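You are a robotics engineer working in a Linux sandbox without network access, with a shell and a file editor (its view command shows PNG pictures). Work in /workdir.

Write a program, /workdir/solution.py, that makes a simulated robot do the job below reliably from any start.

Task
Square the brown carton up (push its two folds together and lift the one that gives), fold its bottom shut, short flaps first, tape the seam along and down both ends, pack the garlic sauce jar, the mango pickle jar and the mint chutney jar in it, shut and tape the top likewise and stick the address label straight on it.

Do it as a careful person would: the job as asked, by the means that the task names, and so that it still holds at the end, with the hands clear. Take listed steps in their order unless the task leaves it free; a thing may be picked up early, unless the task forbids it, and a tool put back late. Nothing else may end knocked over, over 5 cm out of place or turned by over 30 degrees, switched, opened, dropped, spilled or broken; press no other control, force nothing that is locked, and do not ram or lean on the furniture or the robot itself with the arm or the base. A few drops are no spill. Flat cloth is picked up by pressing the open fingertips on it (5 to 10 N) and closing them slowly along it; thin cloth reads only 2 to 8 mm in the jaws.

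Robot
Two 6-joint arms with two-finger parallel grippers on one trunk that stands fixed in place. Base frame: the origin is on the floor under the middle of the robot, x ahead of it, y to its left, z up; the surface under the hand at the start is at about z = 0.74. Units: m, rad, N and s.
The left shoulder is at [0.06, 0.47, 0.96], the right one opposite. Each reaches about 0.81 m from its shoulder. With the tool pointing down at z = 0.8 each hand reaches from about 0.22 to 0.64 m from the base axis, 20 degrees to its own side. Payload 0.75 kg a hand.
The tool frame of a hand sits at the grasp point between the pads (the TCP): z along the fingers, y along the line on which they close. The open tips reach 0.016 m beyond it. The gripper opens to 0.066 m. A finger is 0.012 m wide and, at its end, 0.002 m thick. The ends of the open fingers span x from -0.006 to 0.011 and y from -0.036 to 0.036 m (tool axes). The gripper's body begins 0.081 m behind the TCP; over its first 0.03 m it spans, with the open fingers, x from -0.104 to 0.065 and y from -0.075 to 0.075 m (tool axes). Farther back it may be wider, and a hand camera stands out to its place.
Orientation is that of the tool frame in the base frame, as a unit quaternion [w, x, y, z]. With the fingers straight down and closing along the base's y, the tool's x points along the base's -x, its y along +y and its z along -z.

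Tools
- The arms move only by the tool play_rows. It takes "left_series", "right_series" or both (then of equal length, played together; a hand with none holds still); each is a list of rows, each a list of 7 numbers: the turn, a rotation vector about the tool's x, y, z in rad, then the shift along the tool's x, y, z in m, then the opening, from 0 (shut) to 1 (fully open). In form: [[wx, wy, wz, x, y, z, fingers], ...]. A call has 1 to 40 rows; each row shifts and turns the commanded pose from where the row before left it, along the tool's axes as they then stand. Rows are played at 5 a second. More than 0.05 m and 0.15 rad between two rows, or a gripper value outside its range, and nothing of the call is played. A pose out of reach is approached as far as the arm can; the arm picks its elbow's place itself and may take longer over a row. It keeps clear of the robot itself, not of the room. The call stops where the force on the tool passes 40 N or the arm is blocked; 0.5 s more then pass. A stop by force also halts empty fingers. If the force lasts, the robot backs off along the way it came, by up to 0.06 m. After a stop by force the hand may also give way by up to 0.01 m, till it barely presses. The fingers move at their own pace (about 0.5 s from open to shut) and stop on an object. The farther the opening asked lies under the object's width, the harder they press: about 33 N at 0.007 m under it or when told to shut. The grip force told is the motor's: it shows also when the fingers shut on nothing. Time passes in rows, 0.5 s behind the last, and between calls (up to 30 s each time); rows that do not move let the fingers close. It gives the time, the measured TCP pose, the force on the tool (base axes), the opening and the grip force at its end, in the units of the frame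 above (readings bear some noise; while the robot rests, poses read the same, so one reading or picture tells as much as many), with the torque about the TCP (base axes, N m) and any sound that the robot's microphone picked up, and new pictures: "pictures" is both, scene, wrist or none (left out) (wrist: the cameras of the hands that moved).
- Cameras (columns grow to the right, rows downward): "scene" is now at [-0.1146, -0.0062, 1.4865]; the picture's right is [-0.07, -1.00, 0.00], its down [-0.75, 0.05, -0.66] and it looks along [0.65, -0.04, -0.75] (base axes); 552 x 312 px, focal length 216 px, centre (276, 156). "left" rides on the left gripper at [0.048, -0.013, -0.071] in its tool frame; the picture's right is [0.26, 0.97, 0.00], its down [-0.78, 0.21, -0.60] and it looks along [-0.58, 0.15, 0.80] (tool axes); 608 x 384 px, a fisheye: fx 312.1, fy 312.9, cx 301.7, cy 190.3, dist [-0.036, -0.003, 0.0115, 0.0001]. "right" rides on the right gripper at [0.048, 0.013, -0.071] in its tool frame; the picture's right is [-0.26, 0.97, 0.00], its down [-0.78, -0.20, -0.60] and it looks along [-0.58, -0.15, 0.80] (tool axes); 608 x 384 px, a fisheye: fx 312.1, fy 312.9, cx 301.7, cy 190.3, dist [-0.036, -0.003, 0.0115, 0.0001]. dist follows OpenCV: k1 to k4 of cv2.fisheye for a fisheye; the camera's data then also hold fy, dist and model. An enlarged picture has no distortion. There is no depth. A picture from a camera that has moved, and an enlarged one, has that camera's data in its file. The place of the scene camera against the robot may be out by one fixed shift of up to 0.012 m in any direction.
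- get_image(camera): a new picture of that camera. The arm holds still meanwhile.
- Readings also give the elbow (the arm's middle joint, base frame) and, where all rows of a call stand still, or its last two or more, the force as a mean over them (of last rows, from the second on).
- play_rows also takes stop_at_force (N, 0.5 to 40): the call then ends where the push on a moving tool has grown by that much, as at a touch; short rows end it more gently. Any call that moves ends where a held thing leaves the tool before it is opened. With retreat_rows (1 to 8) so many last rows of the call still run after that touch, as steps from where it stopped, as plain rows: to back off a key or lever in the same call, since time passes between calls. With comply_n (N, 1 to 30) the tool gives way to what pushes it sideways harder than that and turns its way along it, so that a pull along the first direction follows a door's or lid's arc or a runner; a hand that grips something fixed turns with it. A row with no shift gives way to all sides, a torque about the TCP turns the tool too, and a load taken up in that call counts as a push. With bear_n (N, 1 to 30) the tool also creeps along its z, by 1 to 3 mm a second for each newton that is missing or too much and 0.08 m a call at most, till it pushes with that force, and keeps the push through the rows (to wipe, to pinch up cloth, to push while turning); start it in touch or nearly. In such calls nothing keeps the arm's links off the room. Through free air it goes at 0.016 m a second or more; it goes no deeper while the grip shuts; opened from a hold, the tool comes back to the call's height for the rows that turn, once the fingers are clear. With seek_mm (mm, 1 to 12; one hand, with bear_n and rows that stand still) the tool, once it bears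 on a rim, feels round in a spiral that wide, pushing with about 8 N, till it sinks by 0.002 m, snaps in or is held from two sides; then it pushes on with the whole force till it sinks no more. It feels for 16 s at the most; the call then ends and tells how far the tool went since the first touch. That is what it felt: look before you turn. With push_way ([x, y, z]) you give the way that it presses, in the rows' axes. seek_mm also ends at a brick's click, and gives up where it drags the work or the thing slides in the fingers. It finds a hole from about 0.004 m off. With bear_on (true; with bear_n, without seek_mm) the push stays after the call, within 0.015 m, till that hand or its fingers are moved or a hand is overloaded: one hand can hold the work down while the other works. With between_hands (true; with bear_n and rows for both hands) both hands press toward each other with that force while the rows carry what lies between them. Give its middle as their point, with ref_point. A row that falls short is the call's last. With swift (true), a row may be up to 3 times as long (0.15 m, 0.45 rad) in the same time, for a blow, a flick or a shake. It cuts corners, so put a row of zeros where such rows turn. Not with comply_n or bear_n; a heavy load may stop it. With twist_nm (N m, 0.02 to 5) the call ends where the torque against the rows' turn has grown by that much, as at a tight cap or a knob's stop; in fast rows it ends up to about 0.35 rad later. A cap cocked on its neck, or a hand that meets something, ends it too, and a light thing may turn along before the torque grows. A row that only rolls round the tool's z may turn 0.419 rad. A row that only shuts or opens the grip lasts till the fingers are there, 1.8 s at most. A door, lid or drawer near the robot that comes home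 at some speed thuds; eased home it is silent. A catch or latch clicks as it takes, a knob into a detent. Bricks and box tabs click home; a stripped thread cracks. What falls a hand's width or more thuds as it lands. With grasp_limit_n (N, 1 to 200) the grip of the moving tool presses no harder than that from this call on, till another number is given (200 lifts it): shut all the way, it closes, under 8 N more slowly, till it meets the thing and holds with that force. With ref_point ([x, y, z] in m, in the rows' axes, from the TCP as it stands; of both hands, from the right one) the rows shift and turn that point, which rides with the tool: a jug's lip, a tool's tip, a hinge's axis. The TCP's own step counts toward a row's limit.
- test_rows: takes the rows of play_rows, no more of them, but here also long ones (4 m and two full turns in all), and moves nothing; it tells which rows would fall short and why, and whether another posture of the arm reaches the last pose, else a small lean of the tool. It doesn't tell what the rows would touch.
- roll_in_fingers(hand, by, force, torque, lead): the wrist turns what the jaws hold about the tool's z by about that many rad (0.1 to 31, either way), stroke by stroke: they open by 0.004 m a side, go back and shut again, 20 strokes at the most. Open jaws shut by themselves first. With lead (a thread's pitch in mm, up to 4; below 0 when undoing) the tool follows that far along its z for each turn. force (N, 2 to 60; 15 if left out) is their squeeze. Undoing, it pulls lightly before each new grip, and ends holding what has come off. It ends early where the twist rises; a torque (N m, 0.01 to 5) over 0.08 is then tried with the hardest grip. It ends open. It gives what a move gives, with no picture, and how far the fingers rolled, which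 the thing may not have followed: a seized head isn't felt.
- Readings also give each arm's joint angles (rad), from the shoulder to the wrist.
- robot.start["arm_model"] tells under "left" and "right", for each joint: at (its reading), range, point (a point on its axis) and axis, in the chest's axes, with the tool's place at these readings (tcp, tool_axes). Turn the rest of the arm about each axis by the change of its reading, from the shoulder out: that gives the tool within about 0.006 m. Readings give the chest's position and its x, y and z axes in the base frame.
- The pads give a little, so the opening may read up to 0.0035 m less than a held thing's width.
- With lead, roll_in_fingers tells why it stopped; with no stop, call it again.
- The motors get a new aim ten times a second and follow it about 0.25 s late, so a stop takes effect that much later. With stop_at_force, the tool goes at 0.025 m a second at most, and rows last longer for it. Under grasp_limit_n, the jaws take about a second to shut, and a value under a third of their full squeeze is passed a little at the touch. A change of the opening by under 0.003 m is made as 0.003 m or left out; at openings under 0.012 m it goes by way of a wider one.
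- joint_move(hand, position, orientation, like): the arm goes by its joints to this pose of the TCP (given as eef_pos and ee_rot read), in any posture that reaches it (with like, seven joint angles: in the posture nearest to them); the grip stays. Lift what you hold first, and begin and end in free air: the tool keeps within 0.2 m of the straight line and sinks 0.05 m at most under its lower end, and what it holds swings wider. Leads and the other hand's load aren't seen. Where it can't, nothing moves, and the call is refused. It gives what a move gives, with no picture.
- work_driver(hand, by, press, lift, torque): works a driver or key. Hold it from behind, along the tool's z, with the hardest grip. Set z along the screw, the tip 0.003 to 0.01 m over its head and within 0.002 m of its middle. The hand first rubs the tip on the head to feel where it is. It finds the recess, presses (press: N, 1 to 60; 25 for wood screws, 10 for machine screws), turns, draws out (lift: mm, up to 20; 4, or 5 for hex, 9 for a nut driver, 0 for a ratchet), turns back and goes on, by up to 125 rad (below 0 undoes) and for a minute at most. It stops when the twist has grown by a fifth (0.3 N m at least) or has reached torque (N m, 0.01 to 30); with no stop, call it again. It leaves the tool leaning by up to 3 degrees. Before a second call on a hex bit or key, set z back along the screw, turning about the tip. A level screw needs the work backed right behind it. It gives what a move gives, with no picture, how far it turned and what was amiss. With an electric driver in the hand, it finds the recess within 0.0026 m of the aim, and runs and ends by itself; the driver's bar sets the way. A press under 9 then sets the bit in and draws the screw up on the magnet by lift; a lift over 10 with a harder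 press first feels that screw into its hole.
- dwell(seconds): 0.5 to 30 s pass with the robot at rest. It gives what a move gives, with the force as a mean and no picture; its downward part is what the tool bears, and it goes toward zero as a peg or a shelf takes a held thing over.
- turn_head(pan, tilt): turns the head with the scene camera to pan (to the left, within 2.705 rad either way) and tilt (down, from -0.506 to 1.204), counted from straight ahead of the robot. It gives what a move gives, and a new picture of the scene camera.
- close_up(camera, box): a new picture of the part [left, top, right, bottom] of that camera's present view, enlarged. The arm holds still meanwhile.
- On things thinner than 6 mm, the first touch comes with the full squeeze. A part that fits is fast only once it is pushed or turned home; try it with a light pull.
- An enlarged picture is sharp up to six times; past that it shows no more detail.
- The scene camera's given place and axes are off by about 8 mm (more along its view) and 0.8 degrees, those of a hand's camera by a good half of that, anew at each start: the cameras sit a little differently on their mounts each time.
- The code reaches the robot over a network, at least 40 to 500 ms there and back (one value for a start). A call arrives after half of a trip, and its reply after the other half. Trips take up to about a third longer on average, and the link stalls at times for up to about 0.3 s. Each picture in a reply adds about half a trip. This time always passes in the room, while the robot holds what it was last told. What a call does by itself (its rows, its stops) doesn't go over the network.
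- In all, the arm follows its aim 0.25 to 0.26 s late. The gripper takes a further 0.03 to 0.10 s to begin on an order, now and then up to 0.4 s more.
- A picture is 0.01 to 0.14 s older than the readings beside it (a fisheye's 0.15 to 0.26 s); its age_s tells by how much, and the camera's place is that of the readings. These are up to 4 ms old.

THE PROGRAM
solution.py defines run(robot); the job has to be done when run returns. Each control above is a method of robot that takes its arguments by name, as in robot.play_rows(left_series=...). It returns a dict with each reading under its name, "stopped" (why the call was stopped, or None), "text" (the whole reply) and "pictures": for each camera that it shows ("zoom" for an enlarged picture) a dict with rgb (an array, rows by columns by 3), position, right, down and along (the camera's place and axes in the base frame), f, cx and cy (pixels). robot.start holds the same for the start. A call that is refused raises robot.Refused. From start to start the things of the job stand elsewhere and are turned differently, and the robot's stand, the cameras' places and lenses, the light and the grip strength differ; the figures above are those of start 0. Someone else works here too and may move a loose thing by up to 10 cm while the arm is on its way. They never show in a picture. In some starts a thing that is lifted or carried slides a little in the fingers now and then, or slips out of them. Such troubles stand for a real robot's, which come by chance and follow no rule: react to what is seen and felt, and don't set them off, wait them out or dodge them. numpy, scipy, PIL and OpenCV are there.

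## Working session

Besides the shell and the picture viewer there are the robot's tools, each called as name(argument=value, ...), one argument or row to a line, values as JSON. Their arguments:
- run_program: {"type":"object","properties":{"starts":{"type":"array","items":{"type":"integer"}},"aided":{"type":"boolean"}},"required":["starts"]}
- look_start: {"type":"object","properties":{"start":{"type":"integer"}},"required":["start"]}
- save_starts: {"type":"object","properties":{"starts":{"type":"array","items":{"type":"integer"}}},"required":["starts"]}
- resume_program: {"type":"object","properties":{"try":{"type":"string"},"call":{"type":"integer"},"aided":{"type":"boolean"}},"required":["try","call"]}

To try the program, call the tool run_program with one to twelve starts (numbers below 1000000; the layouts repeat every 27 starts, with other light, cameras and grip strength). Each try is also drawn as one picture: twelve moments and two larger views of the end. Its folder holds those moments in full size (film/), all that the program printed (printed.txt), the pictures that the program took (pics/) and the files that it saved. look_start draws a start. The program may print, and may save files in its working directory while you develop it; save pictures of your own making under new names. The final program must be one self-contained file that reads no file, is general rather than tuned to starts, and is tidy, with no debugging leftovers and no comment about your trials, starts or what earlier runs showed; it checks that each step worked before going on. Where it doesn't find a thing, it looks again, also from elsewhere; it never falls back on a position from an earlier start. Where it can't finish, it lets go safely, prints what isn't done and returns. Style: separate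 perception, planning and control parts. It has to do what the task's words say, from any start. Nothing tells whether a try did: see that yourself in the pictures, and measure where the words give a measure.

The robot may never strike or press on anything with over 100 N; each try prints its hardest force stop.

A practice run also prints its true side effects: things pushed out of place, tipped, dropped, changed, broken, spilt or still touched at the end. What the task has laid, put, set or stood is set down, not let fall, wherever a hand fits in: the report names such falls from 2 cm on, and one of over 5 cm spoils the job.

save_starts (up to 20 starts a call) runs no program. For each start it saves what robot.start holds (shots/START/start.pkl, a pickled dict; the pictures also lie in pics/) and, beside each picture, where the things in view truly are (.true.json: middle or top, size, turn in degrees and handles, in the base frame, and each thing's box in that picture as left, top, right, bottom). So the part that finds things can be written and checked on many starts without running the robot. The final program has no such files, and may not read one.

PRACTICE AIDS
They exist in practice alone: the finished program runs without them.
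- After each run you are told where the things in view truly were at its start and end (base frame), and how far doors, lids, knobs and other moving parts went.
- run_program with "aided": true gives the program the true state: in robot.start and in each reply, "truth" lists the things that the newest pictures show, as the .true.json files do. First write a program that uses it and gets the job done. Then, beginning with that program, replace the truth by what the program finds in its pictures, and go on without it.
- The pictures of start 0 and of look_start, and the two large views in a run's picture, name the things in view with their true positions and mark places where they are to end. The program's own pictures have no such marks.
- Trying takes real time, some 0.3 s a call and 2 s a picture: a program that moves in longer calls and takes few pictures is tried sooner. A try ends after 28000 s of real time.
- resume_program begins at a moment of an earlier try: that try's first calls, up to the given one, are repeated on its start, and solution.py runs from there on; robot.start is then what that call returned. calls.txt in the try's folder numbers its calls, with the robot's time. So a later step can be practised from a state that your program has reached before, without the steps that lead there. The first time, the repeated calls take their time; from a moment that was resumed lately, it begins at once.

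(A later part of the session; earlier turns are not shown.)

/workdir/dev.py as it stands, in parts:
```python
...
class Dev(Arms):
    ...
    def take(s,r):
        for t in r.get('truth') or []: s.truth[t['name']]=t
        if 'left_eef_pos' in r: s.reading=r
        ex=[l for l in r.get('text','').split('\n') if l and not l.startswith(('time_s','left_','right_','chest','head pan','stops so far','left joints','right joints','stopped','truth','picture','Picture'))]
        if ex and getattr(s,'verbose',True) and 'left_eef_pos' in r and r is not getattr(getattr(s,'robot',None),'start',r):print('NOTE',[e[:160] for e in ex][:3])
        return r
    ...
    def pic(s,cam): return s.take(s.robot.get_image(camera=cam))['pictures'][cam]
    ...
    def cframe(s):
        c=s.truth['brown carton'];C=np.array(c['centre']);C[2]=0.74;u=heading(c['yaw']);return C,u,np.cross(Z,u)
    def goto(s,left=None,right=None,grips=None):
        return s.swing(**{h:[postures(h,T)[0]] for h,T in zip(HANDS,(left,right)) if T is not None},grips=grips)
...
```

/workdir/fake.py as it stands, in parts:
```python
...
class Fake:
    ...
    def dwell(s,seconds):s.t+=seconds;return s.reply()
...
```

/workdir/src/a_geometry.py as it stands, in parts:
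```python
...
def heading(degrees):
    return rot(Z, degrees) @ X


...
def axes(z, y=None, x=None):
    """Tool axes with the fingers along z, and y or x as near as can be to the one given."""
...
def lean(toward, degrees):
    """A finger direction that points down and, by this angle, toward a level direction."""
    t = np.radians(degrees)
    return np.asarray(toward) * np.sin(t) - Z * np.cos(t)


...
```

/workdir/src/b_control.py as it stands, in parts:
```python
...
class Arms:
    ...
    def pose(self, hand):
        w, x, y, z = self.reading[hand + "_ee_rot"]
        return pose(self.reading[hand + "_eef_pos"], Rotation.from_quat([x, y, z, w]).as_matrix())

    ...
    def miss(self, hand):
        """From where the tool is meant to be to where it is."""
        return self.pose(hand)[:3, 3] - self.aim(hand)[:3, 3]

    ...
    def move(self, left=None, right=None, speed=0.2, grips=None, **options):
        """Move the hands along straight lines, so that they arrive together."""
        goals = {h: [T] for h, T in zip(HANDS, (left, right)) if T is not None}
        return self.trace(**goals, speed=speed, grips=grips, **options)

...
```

View /workdir/tmp/m.png

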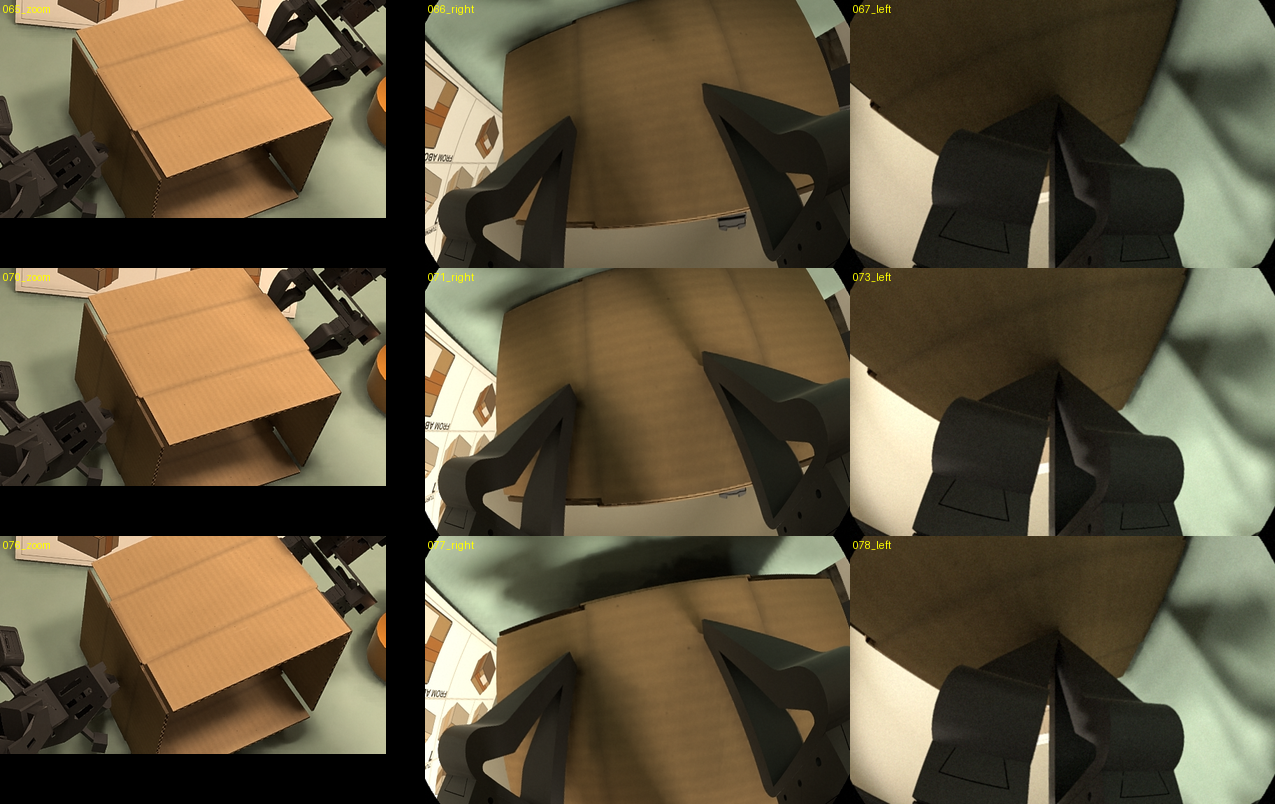

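```bash
cd /workdir && cat > solution.py <<'E'
import sys
sys.path.insert(0,'/workdir')
from dev import *
def run(robot):
    b=Dev(robot)
    C,u,a=b.cframe();P=C+0.08*u;P[2]=0.752
    b.goto(right=put([0,0,TIP],P+0.1*Z,axes(-Z,x=-X)))
    def where():
        b.pic('scene');T=b.take(robot.dwell(seconds=0.5))['truth']
        return {t['name']:np.array(t['centre']) for t in T if 'brown' in t['name'] and 'centre' in t}
    d=1
    for op,tx,ty in((1,0,0),(1,20,0),(1,45,0),(1,-25,0),(0,0,0),(0,20,0),(0,45,0),(0,-25,0),(0,0,30),(1,0,30)):
        R=rot(X,ty)@axes(lean(X,tx),x=-X);spot=[-0.006*np.sign(tx),(0.033*op+0.002)*-np.sign(ty),TIP]
        b.move(right=put(spot,P+0.015*Z,R),grips={'right':op});e0=b.miss('right')
        b.move(right=put(spot,P-0.008*Z,R),speed=0.05);w0=where();p0=b.pose('right')[:3,3];ez=b.miss('right')[2]
        b.move(right=put(spot,P-0.008*Z+0.03*d*Y,R),speed=0.04);w1=where();p1=b.pose('right')[:3,3]
        k=[k for k in w0 if k in w1][0]
        print(op,tx,ty,'press mm %.0f'%(ez*1e3),'hand moved',((p1-p0)*1e3).round(),'carton moved',((w1[k]-w0[k])*1e3).round(),'miss',(b.miss('right')*1e3).round())
        b.move(right=put(spot,P+0.015*Z+0.03*d*Y,R));P=P+0.03*d*Y;d=-d
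E
python3 fake.py 0 | tail -1
```

```text
1 45 0 press mm -0 hand moved [ 0. 30.  0.] carton moved [0. 0. 0.] miss [-0. -0. -0.]Traceback (most recent call last):
  File "/workdir/fake.py", line 52, in <module>
    runpy.run_path('/workdir/solution.py')['run'](f);print('dry run ok: t=%.0f calls=%d'%(f.t,f.calls))
    ~~~~~~~~~~~~~~~~~~~~~~~~~~~~~~~~~~~~~~~~~~~~~^^^
  File "/workdir/solution.py", line 14, in run
    b.move(right=put(spot,P+0.015*Z,R),grips={'right':op});e0=b.miss('right')
    ~~~~~~^^^^^^^^^^^^^^^^^^^^^^^^^^^^^^^^^^^^^^^^^^^^^^^^
  File "/workdir/src/b_control.py", line 138, in move
    return self.trace(**goals, speed=speed, grips=grips, **options)
           ~~~~~~~~~~^^^^^^^^^^^^^^^^^^^^^^^^^^^^^^^^^^^^^^^^^^^^^^
  File "/workdir/src/b_control.py", line 149, in trace
    return self.follow(**lines, grips=grips, **options)
           ~~~~~~~~~~~^^^^^^^^^^^^^^^^^^^^^^^^^^^^^^^^^
  File "/workdir/src/b_control.py", line 130, in follow
    qs = self.solve(h, poses) if poses is not None else [self.arm[h].aim]
         ~~~~~~~~~~^^^^^^^^^^
  File "/workdir/src/b_control.py", line 119, in solve
    raise Trouble(f"the {hand} hand cannot reach {T[:3, 3].round(3)}")
a_geometry.Trouble: the right hand cannot reach [ 0.483 -0.113  0.779]
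```

```bash
cd /workdir && sed -i 's/(1,-25,0)/(1,-10,0)/; s/(0,-25,0)/(0,-10,0)/' solution.py && python3 fake.py 0 | tail -1
```

```text
dry run ok: t=66 calls=63
```

run_program(
  starts=[0],
  aided=true,
)

```text
start 0: the program ran to its end; ended at 83 s after 83 calls; force stops 0; side effects: none; picture: runs/038_start0/film.png
truly, at the start (base frame, m): brown carton middle [0.442, -0.068, 0.742], turned -69.0 degrees; garlic sauce jar middle [0.42, 0.348, 0.782], turned -90.0 degrees; brown carton inside top [0.401, -0.085, 0.813], turned -69.0 degrees; mango pickle jar middle [0.42, 0.268, 0.782], turned -90.0 degrees; mint chutney jar middle [0.42, 0.188, 0.782], turned -90.0 degrees; address label middle [0.56, 0.224, 0.815], turned -101.0 degrees; brown carton left bottom flap middle [0.353, -0.066, 0.748], turned to 0.0 degrees (shut 90.0, open 0.0); brown carton front bottom flap middle [0.362, -0.1, 0.742], turned to 0.0 degrees (shut 90.0, open 0.0); brown carton left wall middle [0.429, -0.036, 0.748], turned to 2.0 degrees (shut 90.0, open 0.0); brown carton left top flap middle [0.506, -0.006, 0.748], turned to 0.0 degrees (shut 90.0, open 0.0); brown carton front top flap middle [0.523, -0.037, 0.742], turned to 0.0 degrees (shut 90.0, open 0.0); brown carton back bottom flap middle [0.413, -0.23, 0.751], turned to 0.0 degrees (shut 90.0, open 0.0); brown carton back wall middle [0.493, -0.199, 0.751], turned to 178.0 degrees (shut 90.0, open 0.0); preserves board middle [0.42, 0.268, 0.744], turned -90.0 degrees; brown carton back top flap middle [0.574, -0.167, 0.751], turned to 0.0 degrees (shut 90.0, open 0.0); label feeder middle [0.592, 0.217, 0.777], turned -101.0 degrees
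truly, at the end (base frame, m): brown carton middle [0.453, -0.087, 0.742], turned -64.0 degrees; garlic sauce jar middle [0.42, 0.348, 0.782], turned -90.0 degrees; brown carton inside top [0.413, -0.107, 0.813], turned -64.0 degrees; mango pickle jar middle [0.42, 0.268, 0.782], turned -90.0 degrees; mint chutney jar middle [0.42, 0.188, 0.782], turned -90.0 degrees; address label middle [0.56, 0.224, 0.815], turned -101.0 degrees; brown carton left wall middle [0.437, -0.055, 0.748], turned to 2.0 degrees (shut 90.0, open 0.0); brown carton back wall middle [0.515, -0.212, 0.751], turned to 178.0 degrees (shut 90.0, open 0.0); brown carton front top flap middle [0.53, -0.048, 0.742], turned to 0.1 degrees (shut 90.0, open 0.0); brown carton front bottom flap middle [0.375, -0.125, 0.742], turned to 0.1 degrees (shut 90.0, open 0.0); brown carton left top flap middle [0.511, -0.019, 0.748], turned to 0.0 degrees (shut 90.0, open 0.0); brown carton back top flap middle [0.592, -0.174, 0.751], turned to 0.0 degrees (shut 90.0, open 0.0); brown carton left bottom flap middle [0.363, -0.092, 0.748], turned to 0.0 degrees (shut 90.0, open 0.0); brown carton back bottom flap middle [0.437, -0.25, 0.751], turned to 0.0 degrees (shut 90.0, open 0.0); carton leaflet middle [0.802, -0.165, 0.873], turned -102.0 degrees; preserves board middle [0.42, 0.268, 0.744], turned -90.0 degrees
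truly, parts that move: brown carton left bottom flap turns from 90 (shut) to 0 (open) degrees: 0 at the start, 0 to 0 on the way, 0 at the end; brown carton front bottom flap turns from 90 (shut) to 0 (open) degrees: 0 at the start, 0 to 0.1 on the way, 0.1 at the end; brown carton left wall turns from 90 (shut) to 0 (open) degrees: 2 at the start, 2 to 2 on the way, 2 at the end; brown carton left top flap turns from 90 (shut) to 0 (open) degrees: 0 at the start, 0 to 0 on the way, 0 at the end; brown carton front top flap turns from 90 (shut) to 0 (open) degrees: 0 at the start, 0 to 0.1 on the way, 0.1 at the end; brown carton back bottom flap turns from 90 (shut) to 0 (open) degrees: 0 at the start, 0 to 0 on the way, 0 at the end; brown carton back wall turns from 90 (shut) to 0 (open) degrees: 178 at the start, 178 to 178 on the way, 178 at the end; brown carton back top flap turns from 90 (shut) to 0 (open) degrees: 0 at the start, 0 to 0 on the way, 0 at the end
1 0 0 press mm 8 hand moved [ 4. 28.  0.] carton moved [ 4. 28. -1.] miss [ 6. -3.  9.]
1 20 0 press mm 16 hand moved [  1. -25.   0.] carton moved [ -3. -22.   1.] miss [ 4.  8. 17.]
1 45 0 press mm 24 hand moved [ 3. 22.  1.] carton moved [ 3.  4. -2.] miss [11.  0. 24.]
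1 -10 0 press mm 9 hand moved [  0. -25.   0.] carton moved [ -7. -27.   0.] miss [2. 4. 9.]
0 0 0 press mm 7 hand moved [ 4. 26.  0.] carton moved [ 4. 26.  0.] miss [ 6. -3.  7.]
0 20 0 press mm 15 hand moved [  3. -25.   0.] carton moved [  4. -25.   0.] miss [ 6.  8. 15.]
0 45 0 press mm 23 hand moved [ 7. 22.  1.] carton moved [ 9. 22.  0.] miss [14. -0. 24.]
0 -10 0 press mm 6 hand moved [  1. -28.   1.] carton moved [  2. -27.   0.] miss [3. 2. 7.]
0 0 30 press mm 1 hand moved [-2. 31. -0.] carton moved [0. 0. 0.] miss [1. 0. 1.]
1 0 30 press mm 3 hand moved [  1. -32.   0.] carton moved [  1. -13.   0.] miss [1. 0. 3.]
```

```bash
cd /workdir && cat > solution.py <<'E'
import sys
sys.path.insert(0,'/workdir')
from dev import *
def run(robot):
    b=Dev(robot)
    C,u,a=b.cframe();P=C+0.06*u;P[2]=0.750
    def where():
        return {t['name']:np.array(t['centre']) for t in b.reading['truth'] if 'brown' in t['name'] and 'centre' in t}
    for op,tx,sg in((1,45,-1),(0,45,-1),(1,25,-1),(1,35,1),(0,35,1),(1,15,1)):
        z=lean(heading(70),tx);R=axes(z,x=sg*heading(70));spot=[-0.008*sg,0,TIP]
        b.goto(right=put(spot,P+0.12*Z,R),grips={'right':op})
        b.move(right=put(spot,P+0.015*Z,R));b.pic('right')
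        b.move(right=put(spot,P-0.008*Z,R),speed=0.05);print(op,tx,sg,'press mm %.0f'%(b.miss('right')[2]*1e3))
        for d in (heading(70),heading(-20)):
            out=[]
            for k in(0.025,-0.025,0):
                w0=where();p0=b.pose('right')[:3,3]
                b.move(right=put(spot,P-0.008*Z+k*d,R),speed=0.05);w1=where();p1=b.pose('right')[:3,3]
                n=[n for n in ('brown carton back wall','brown carton left wall','brown carton',*w0) if n in w1 and n in w0][0]
                out.append('hand %.0f carton %.0f lag %.0f'%((p1-p0)@d*1e3,(w1[n]-w0[n])@d*1e3,b.miss('right')@d*1e3))
            print('    ',' | '.join(out))
        b.move(right=put(spot,P+0.12*Z,R))
E
python3 fake.py 0 | tail -1
```

```text
dry run ok: t=96 calls=62
```

```bash
cd /workdir; ls; cat solution.py
```

```text
__pycache__
dev.py
fake.py
film.sh
last.sh
lib.py
mont.py
pics
runs
shots
solution.py
src
start0
tmp
import sys
sys.path.insert(0,'/workdir')
from dev import *
def run(robot):
    b=Dev(robot)
    C,u,a=b.cframe();P=C+0.06*u;P[2]=0.750
    def where():
        return {t['name']:np.array(t['centre']) for t in b.reading['truth'] if 'brown' in t['name'] and 'centre' in t}
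    for op,tx,sg in((1,45,-1),(0,45,-1),(1,25,-1),(1,35,1),(0,35,1),(1,15,1)):
        z=lean(heading(70),tx);R=axes(z,x=sg*heading(70));spot=[-0.008*sg,0,TIP]
        b.goto(right=put(spot,P+0.12*Z,R),grips={'right':op})
        b.move(right=put(spot,P+0.015*Z,R));b.pic('right')
        b.move(right=put(spot,P-0.008*Z,R),speed=0.05);print(op,tx,sg,'press mm %.0f'%(b.miss('right')[2]*1e3))
        for d in (heading(70),heading(-20)):
            out=[]
            for k in(0.025,-0.025,0):
                w0=where();p0=b.pose('right')[:3,3]
                b.move(right=put(spot,P-0.008*Z+k*d,R),speed=0.05);w1=where();p1=b.pose('right')[:3,3]
                n=[n for n in ('brown carton back wall','brown carton left wall','brown carton',*w0) if n in w1 and n in w0][0]
                out.append('hand %.0f carton %.0f lag %.0f'%((p1-p0)@d*1e3,(w1[n]-w0[n])@d*1e3,b.miss('right')@d*1e3))
            print('    ',' | '.join(out))
        b.move(right=put(spot,P+0.12*Z,R))
```

```bash
cd /workdir; cat src/a_geometry.py src/b_control.py
```

```text
import cv2
import numpy as np
from scipy.optimize import least_squares
from scipy.spatial.transform import Rotation

# ======================================================================
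# Geometry
# ======================================================================

X, Y, Z = np.eye(3)
HANDS = ("left", "right")


class Trouble(Exception):
    """A step could not be done."""


def unit(v):
    v = np.asarray(v, float)
    return v / np.linalg.norm(v)


def level(v):
    """The horizontal unit vector under v."""
    return unit([v[0], v[1], 0.0])


def rot(axis, degrees):
    return Rotation.from_rotvec(unit(axis) * np.radians(degrees)).as_matrix()


def rot_exp(v):
    return Rotation.from_rotvec(np.asarray(v, float)).as_matrix()


def rot_log(R):
    return Rotation.from_matrix(R).as_rotvec()


def heading(degrees):
    return rot(Z, degrees) @ X


def yaw_of(v):
    return float(np.degrees(np.arctan2(v[1], v[0])))


def pose(p, R):
    T = np.eye(4)
    T[:3, :3], T[:3, 3] = R, p
    return T


def axes(z, y=None, x=None):
    """Tool axes with the fingers along z, and y or x as near as can be to the one given."""
    z = unit(z)
    if y is None:
        y = np.cross(z, x)
    y = np.asarray(y, float)
    y = unit(y - z * (y @ z))
    return np.column_stack([np.cross(y, z), y, z])


def lean(toward, degrees):
    """A finger direction that points down and, by this angle, toward a level direction."""
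    t = np.radians(degrees)
    return np.asarray(toward) * np.sin(t) - Z * np.cos(t)


def put(spot, point, R):
    """The tool pose with axes R that brings a spot of the tool to a point of the room."""
    return pose(np.asarray(point) - R @ np.asarray(spot, float), R)


def apply(T, p):
    return np.asarray(p, float) @ T[:3, :3].T + T[:3, 3]


def shifted(T, d):
    return pose(T[:3, 3] + d, T[:3, :3])


def turned(T, R, about):
    return pose(about + R @ (T[:3, 3] - about), R @ T[:3, :3])


def blend(A, B, t):
    turn = rot_log(A[:3, :3].T @ B[:3, :3])
    return pose(A[:3, 3] + (B[:3, 3] - A[:3, 3]) * t, A[:3, :3] @ rot_exp(turn * t))


def apart(A, B):
    """Distance and angle between two poses."""
    return np.linalg.norm(B[:3, 3] - A[:3, 3]), np.linalg.norm(rot_log(A[:3, :3].T @ B[:3, :3]))


# ======================================================================
# Arm model
# ======================================================================

SHOULDER = {"left": np.array([0.06, 0.47, 0.96]), "right": np.array([0.06, -0.47, 0.96])}
MIRROR = {"left": -1.0, "right": 1.0}
UPPER_ARM, FOREARM, HAND_LENGTH, ELBOW_SET = 0.3059, 0.300, 0.1997, np.arctan2(0.06, 0.3)
JOINT_LOW = np.array([-3.054, -1.815, 0.035, -3.054, -1.8326, -3.054])
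JOINT_HIGH = np.array([3.054, 1.2217, 3.106, 3.054, 2.199, 3.054])
JAW = 0.066
TIP = 0.016


def _rz(a):
    c, s = np.cos(a), np.sin(a)
    return np.array([[c, -s, 0], [s, c, 0], [0, 0, 1]])


def _ry(a):
    c, s = np.cos(a), np.sin(a)
    return np.array([[c, 0, s], [0, 1, 0], [-s, 0, c]])


def links(hand, q):
    """Elbow, wrist and tool pose at the joint angles q."""
    m = MIRROR[hand]
    waist = _rz(m * q[0])
    elbow = SHOULDER[hand] + waist @ _ry(q[1] + ELBOW_SET)[:, 2] * UPPER_ARM
    fore = waist @ _ry(q[1] + q[2])
    wrist = elbow + fore[:, 2] * FOREARM
    R = fore @ _rz(m * q[3]) @ _ry(q[4]) @ _rz(m * q[5])
    return elbow, wrist, pose(wrist + R[:, 2] * HAND_LENGTH, R)


def forward(hand, q):
    return links(hand, q)[2]


def postures(hand, T):
    """The joint angles that reach a pose: wrist bent forward first, then backward."""
    m = MIRROR[hand]
    d = T[:3, 3] - T[:3, 2] * HAND_LENGTH - SHOULDER[hand]
    reach = np.linalg.norm(d)
    if not 0.12 < reach < UPPER_ARM + FOREARM - 0.002:
        return []
    waist, pitch = np.arctan2(d[1], d[0]), np.arctan2(np.hypot(d[0], d[1]), d[2])
    upper = pitch - np.arccos((UPPER_ARM**2 + reach**2 - FOREARM**2) / (2 * UPPER_ARM * reach))
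    fore = pitch + np.arccos((FOREARM**2 + reach**2 - UPPER_ARM**2) / (2 * FOREARM * reach))
    M = (_rz(waist) @ _ry(fore)).T @ T[:3, :3]
    return [np.array([m * waist, upper - ELBOW_SET, fore - upper + ELBOW_SET,
                      m * np.arctan2(s * M[1, 2], s * M[0, 2]), s * np.arccos(np.clip(M[2, 2], -1, 1)),
                      m * np.arctan2(s * M[2, 1], -s * M[2, 0])]) for s in (1, -1)]


def inverse(hand, T, near):
    """The joint angles for a pose that follow on from the angles near, or None."""
    found = postures(hand, T)
    for q in found:
        q[[3, 5]] += 2 * np.pi * np.round((near - q)[[3, 5]] / (2 * np.pi))
    return min(found, key=lambda q: np.abs(q - near).sum(), default=None)


def within_limits(q, margin=0.03):
    return q is not None and (q > JOINT_LOW + margin).all() and (q < JOINT_HIGH - margin).all()


def joint_lag(hand, q):
    """How far the soft joints rest from their command: the sag, and half the friction band."""
    m = MIRROR[hand]
    elbow, wrist, T = links(hand, q)
    out = _rz(m * q[0])[:, 0]
    upper, fore, tool = (elbow - SHOULDER[hand]) @ out, (wrist - elbow) @ out, T[:3, 2] @ out
    frame = _rz(m * q[0]) @ _ry(q[1] + q[2])
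    weight = np.cross(T[:3, 2], -Z)
    sag = [0.0, 2 + 66 * upper + 42 * fore + 4 * tool, 4.0,
           6 * m * weight @ frame[:, 2], 6 * weight @ (frame @ _rz(m * q[3]))[:, 1], 0.0]
    band = [3.0, 10.4 + 28 * upper + 15.7 * fore, 7.5, 3.3, 4.6, 3.4]
    return np.array(sag) * 1e-3, np.array(band) * 1e-3
from a_geometry import *

# ======================================================================
# Control
# ======================================================================

ROW_SHIFT, ROW_TURN, ROWS_PER_CALL = 0.049, 0.147, 40


class Arm:
    """What one arm has been told, where it is meant to be, and the state of its joints' friction."""

    def __init__(self, hand):
        self.hand = hand
        self.command = None
        self.aim = None
        self.way = np.zeros(6)
        self.trim = np.zeros(6)
        self.opening = 1.0

    def command_for(self, q):
        """The pose to command so that the joints come to rest at q."""
        self.way = np.clip(self.way + (q - self.aim) / 0.002, -1, 1)
        self.aim = q
        sag, band = joint_lag(self.hand, q)
        wanted = q - sag + self.way * band - self.trim
        return forward(self.hand, np.clip(wanted, JOINT_LOW + 0.005, JOINT_HIGH - 0.005))


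class Arms:
    """Moves both arms along joint paths and makes up for their sag and friction."""

    def __init__(self, robot):
        self.robot = robot
        self.reading = robot.start
        self.arm = {h: Arm(h) for h in HANDS}
        self.halted = None
        for h in HANDS:
            self.arm[h].opening = min(1.0, self.gap(h) / JAW)
            self.anchor(h)

    # ---- readings

    def take(self, reply):
        if "left_eef_pos" in reply:
            self.reading = reply
        return reply

    def joints(self, hand):
        return np.array(self.reading[hand + "_joint angles"])[[0, 1, 3, 4, 5, 6]]

    def pose(self, hand):
        w, x, y, z = self.reading[hand + "_ee_rot"]
        return pose(self.reading[hand + "_eef_pos"], Rotation.from_quat([x, y, z, w]).as_matrix())

    def aim(self, hand):
        return forward(hand, self.arm[hand].aim)

    def miss(self, hand):
        """From where the tool is meant to be to where it is."""
        return self.pose(hand)[:3, 3] - self.aim(hand)[:3, 3]

    def gap(self, hand):
        return self.reading[hand + "_finger_gap"]

    # ---- motion

    def anchor(self, hand):
        """Make the arm's commanded pose known again by sending it to where it is."""
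        T = self.pose(hand)
        self._send(hand, T, self.joints(hand))
        self._restart(hand, T)

    def _send(self, hand, T, q):
        x, y, z, w = Rotation.from_matrix(T[:3, :3]).as_quat()
        try:
            return not self.take(self.robot.joint_move(hand=hand, position=T[:3, 3].tolist(), orientation=[w, x, y, z],
                                                       like=np.insert(q, 2, 0.0).tolist()))["stopped"]
        except self.robot.Refused:
            return False

    def _restart(self, hand, command):
        arm = self.arm[hand]
        arm.command, arm.aim, arm.way = command, self.joints(hand), np.zeros(6)

    def play(self, paths, **options):
        """Play lists of (joint angles, opening), one for each moving hand. False if the arms were halted."""
        rows = {h: [] for h in paths}
        for i in range(max(map(len, paths.values()))):
            steps = {h: path[min(i, len(path) - 1)] for h, path in paths.items()}
            goals = {h: self.arm[h].command_for(q) for h, (q, _) in steps.items()}
            spans = [apart(self.arm[h].command, T) for h, T in goals.items()]
            parts = int(max(max(d / ROW_SHIFT, a / ROW_TURN) for d, a in spans)) + 1
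            for h, goal in goals.items():
                arm = self.arm[h]
                arm.opening = float(np.clip(steps[h][1], 0, 1))
                for k in range(parts):
                    T = blend(arm.command, goal, 1 / (parts - k))
                    D = np.linalg.inv(arm.command) @ T
                    rows[h].append([*rot_log(D[:3, :3]).tolist(), *D[:3, 3].tolist(), arm.opening])
                    arm.command = T
        self.halted = None
        for i in range(0, len(next(iter(rows.values()))), ROWS_PER_CALL):
            series = {h + "_series": r[i:i + ROWS_PER_CALL] for h, r in rows.items()}
            reply = self.take(self.robot.play_rows(**series, **options))
            if reply["stopped"] or "out of reach" in reply["text"]:
                self.halted = reply["stopped"] or "out of reach"
                for h in paths:
                    self.anchor(h)
                return False
        return True

    def solve(self, hand, poses):
        """The joint path through these poses from the arm's present aim."""
        q, path = self.arm[hand].aim, []
        for T in poses:
            q = inverse(hand, T, q)
            if not within_limits(q, 0.0):
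                raise Trouble(f"the {hand} hand cannot reach {T[:3, 3].round(3)}")
            path.append(q)
        return path

    def follow(self, left=None, right=None, grips=None, **options):
        """Lead the hands through lists of poses, a row for each; grips holds an opening or a list of them."""
        paths = {}
        for h, poses in zip(HANDS, (left, right)):
            grip = (grips or {}).get(h)
            if poses is None and grip is None:
                continue
            qs = self.solve(h, poses) if poses is not None else [self.arm[h].aim]
            grip = self.arm[h].opening if grip is None else grip
            paths[h] = list(zip(qs, np.broadcast_to(grip, len(qs))))
        return self.play(paths, **options)

    def move(self, left=None, right=None, speed=0.2, grips=None, **options):
        """Move the hands along straight lines, so that they arrive together."""
        goals = {h: [T] for h, T in zip(HANDS, (left, right)) if T is not None}
        return self.trace(**goals, speed=speed, grips=grips, **options)

    def trace(self, left=None, right=None, speed=0.2, grips=None, **options):
        """Lead the hands through lists of poses of equal length, on straight lines between them."""
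        ways = {h: [self.aim(h)] + list(poses) for h, poses in zip(HANDS, (left, right)) if poses is not None}
        lines = {h: [] for h in ways}
        for i in range(len(next(iter(ways.values()))) - 1):
            spans = [apart(w[i], w[i + 1]) for w in ways.values()]
            n = int(max(max(d * 5 / speed, a / 0.13) for d, a in spans)) + 1
            for h, w in ways.items():
                lines[h] += [blend(w[i], w[i + 1], (k + 1) / n) for k in range(n)]
        return self.follow(**lines, grips=grips, **options)

    def swing(self, left=None, right=None, grips=None):
        """Move the arms by their joints, through lists of joint angles."""
        paths = {}
        for h, stops in zip(HANDS, (left, right)):
            if stops is None:
                continue
            q, path = self.arm[h].aim, []
            for goal in stops:
                samples = [forward(h, q + (goal - q) * t) for t in np.linspace(0, 1, 11)]
                pace = max(max(d / 0.04, a / 0.13) for d, a in map(apart, samples, samples[1:])) * 10
                n = int(max(pace, np.abs(goal - q).max() / 0.2)) + 1
                path += [q + (goal - q) * (i + 1) / n for i in range(n)]
                q = goal
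            paths[h] = [(q, (grips or {}).get(h, self.arm[h].opening)) for q in path]
        return self.play(paths)

    def grip(self, left=None, right=None, **options):
        wanted = {h: g for h, g in zip(HANDS, (left, right)) if g is not None}
        return self.play({h: [(self.arm[h].aim, g)] for h, g in wanted.items()}, **options)

    def settle(self, hand, back=0.01 * Z, within=0.0015, along=None, tries=4):
        """Bring a hand in free air to its aim: learn what it misses by, draw back and come again."""
        arm, goal = self.arm[hand], self.aim(hand)
        for _ in range(tries):
            miss = self.miss(hand)
            if (np.linalg.norm(miss) if along is None else abs(miss @ along)) < within:
                return True
            arm.trim += 0.7 * (self.joints(hand) - arm.aim)
            self.follow(**{hand: [shifted(goal, back * k) for k in (1, 0.4, 0)]})
        return False

    def rest(self, *hands):
        """Let hands stay where they are, held by their joints' friction and pressing on nothing."""
        for h in hands:
            self.arm[h].aim, self.arm[h].way = self.joints(h), np.zeros(6)
        self.play({h: [(self.arm[h].aim, self.arm[h].opening)] for h in hands})
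```

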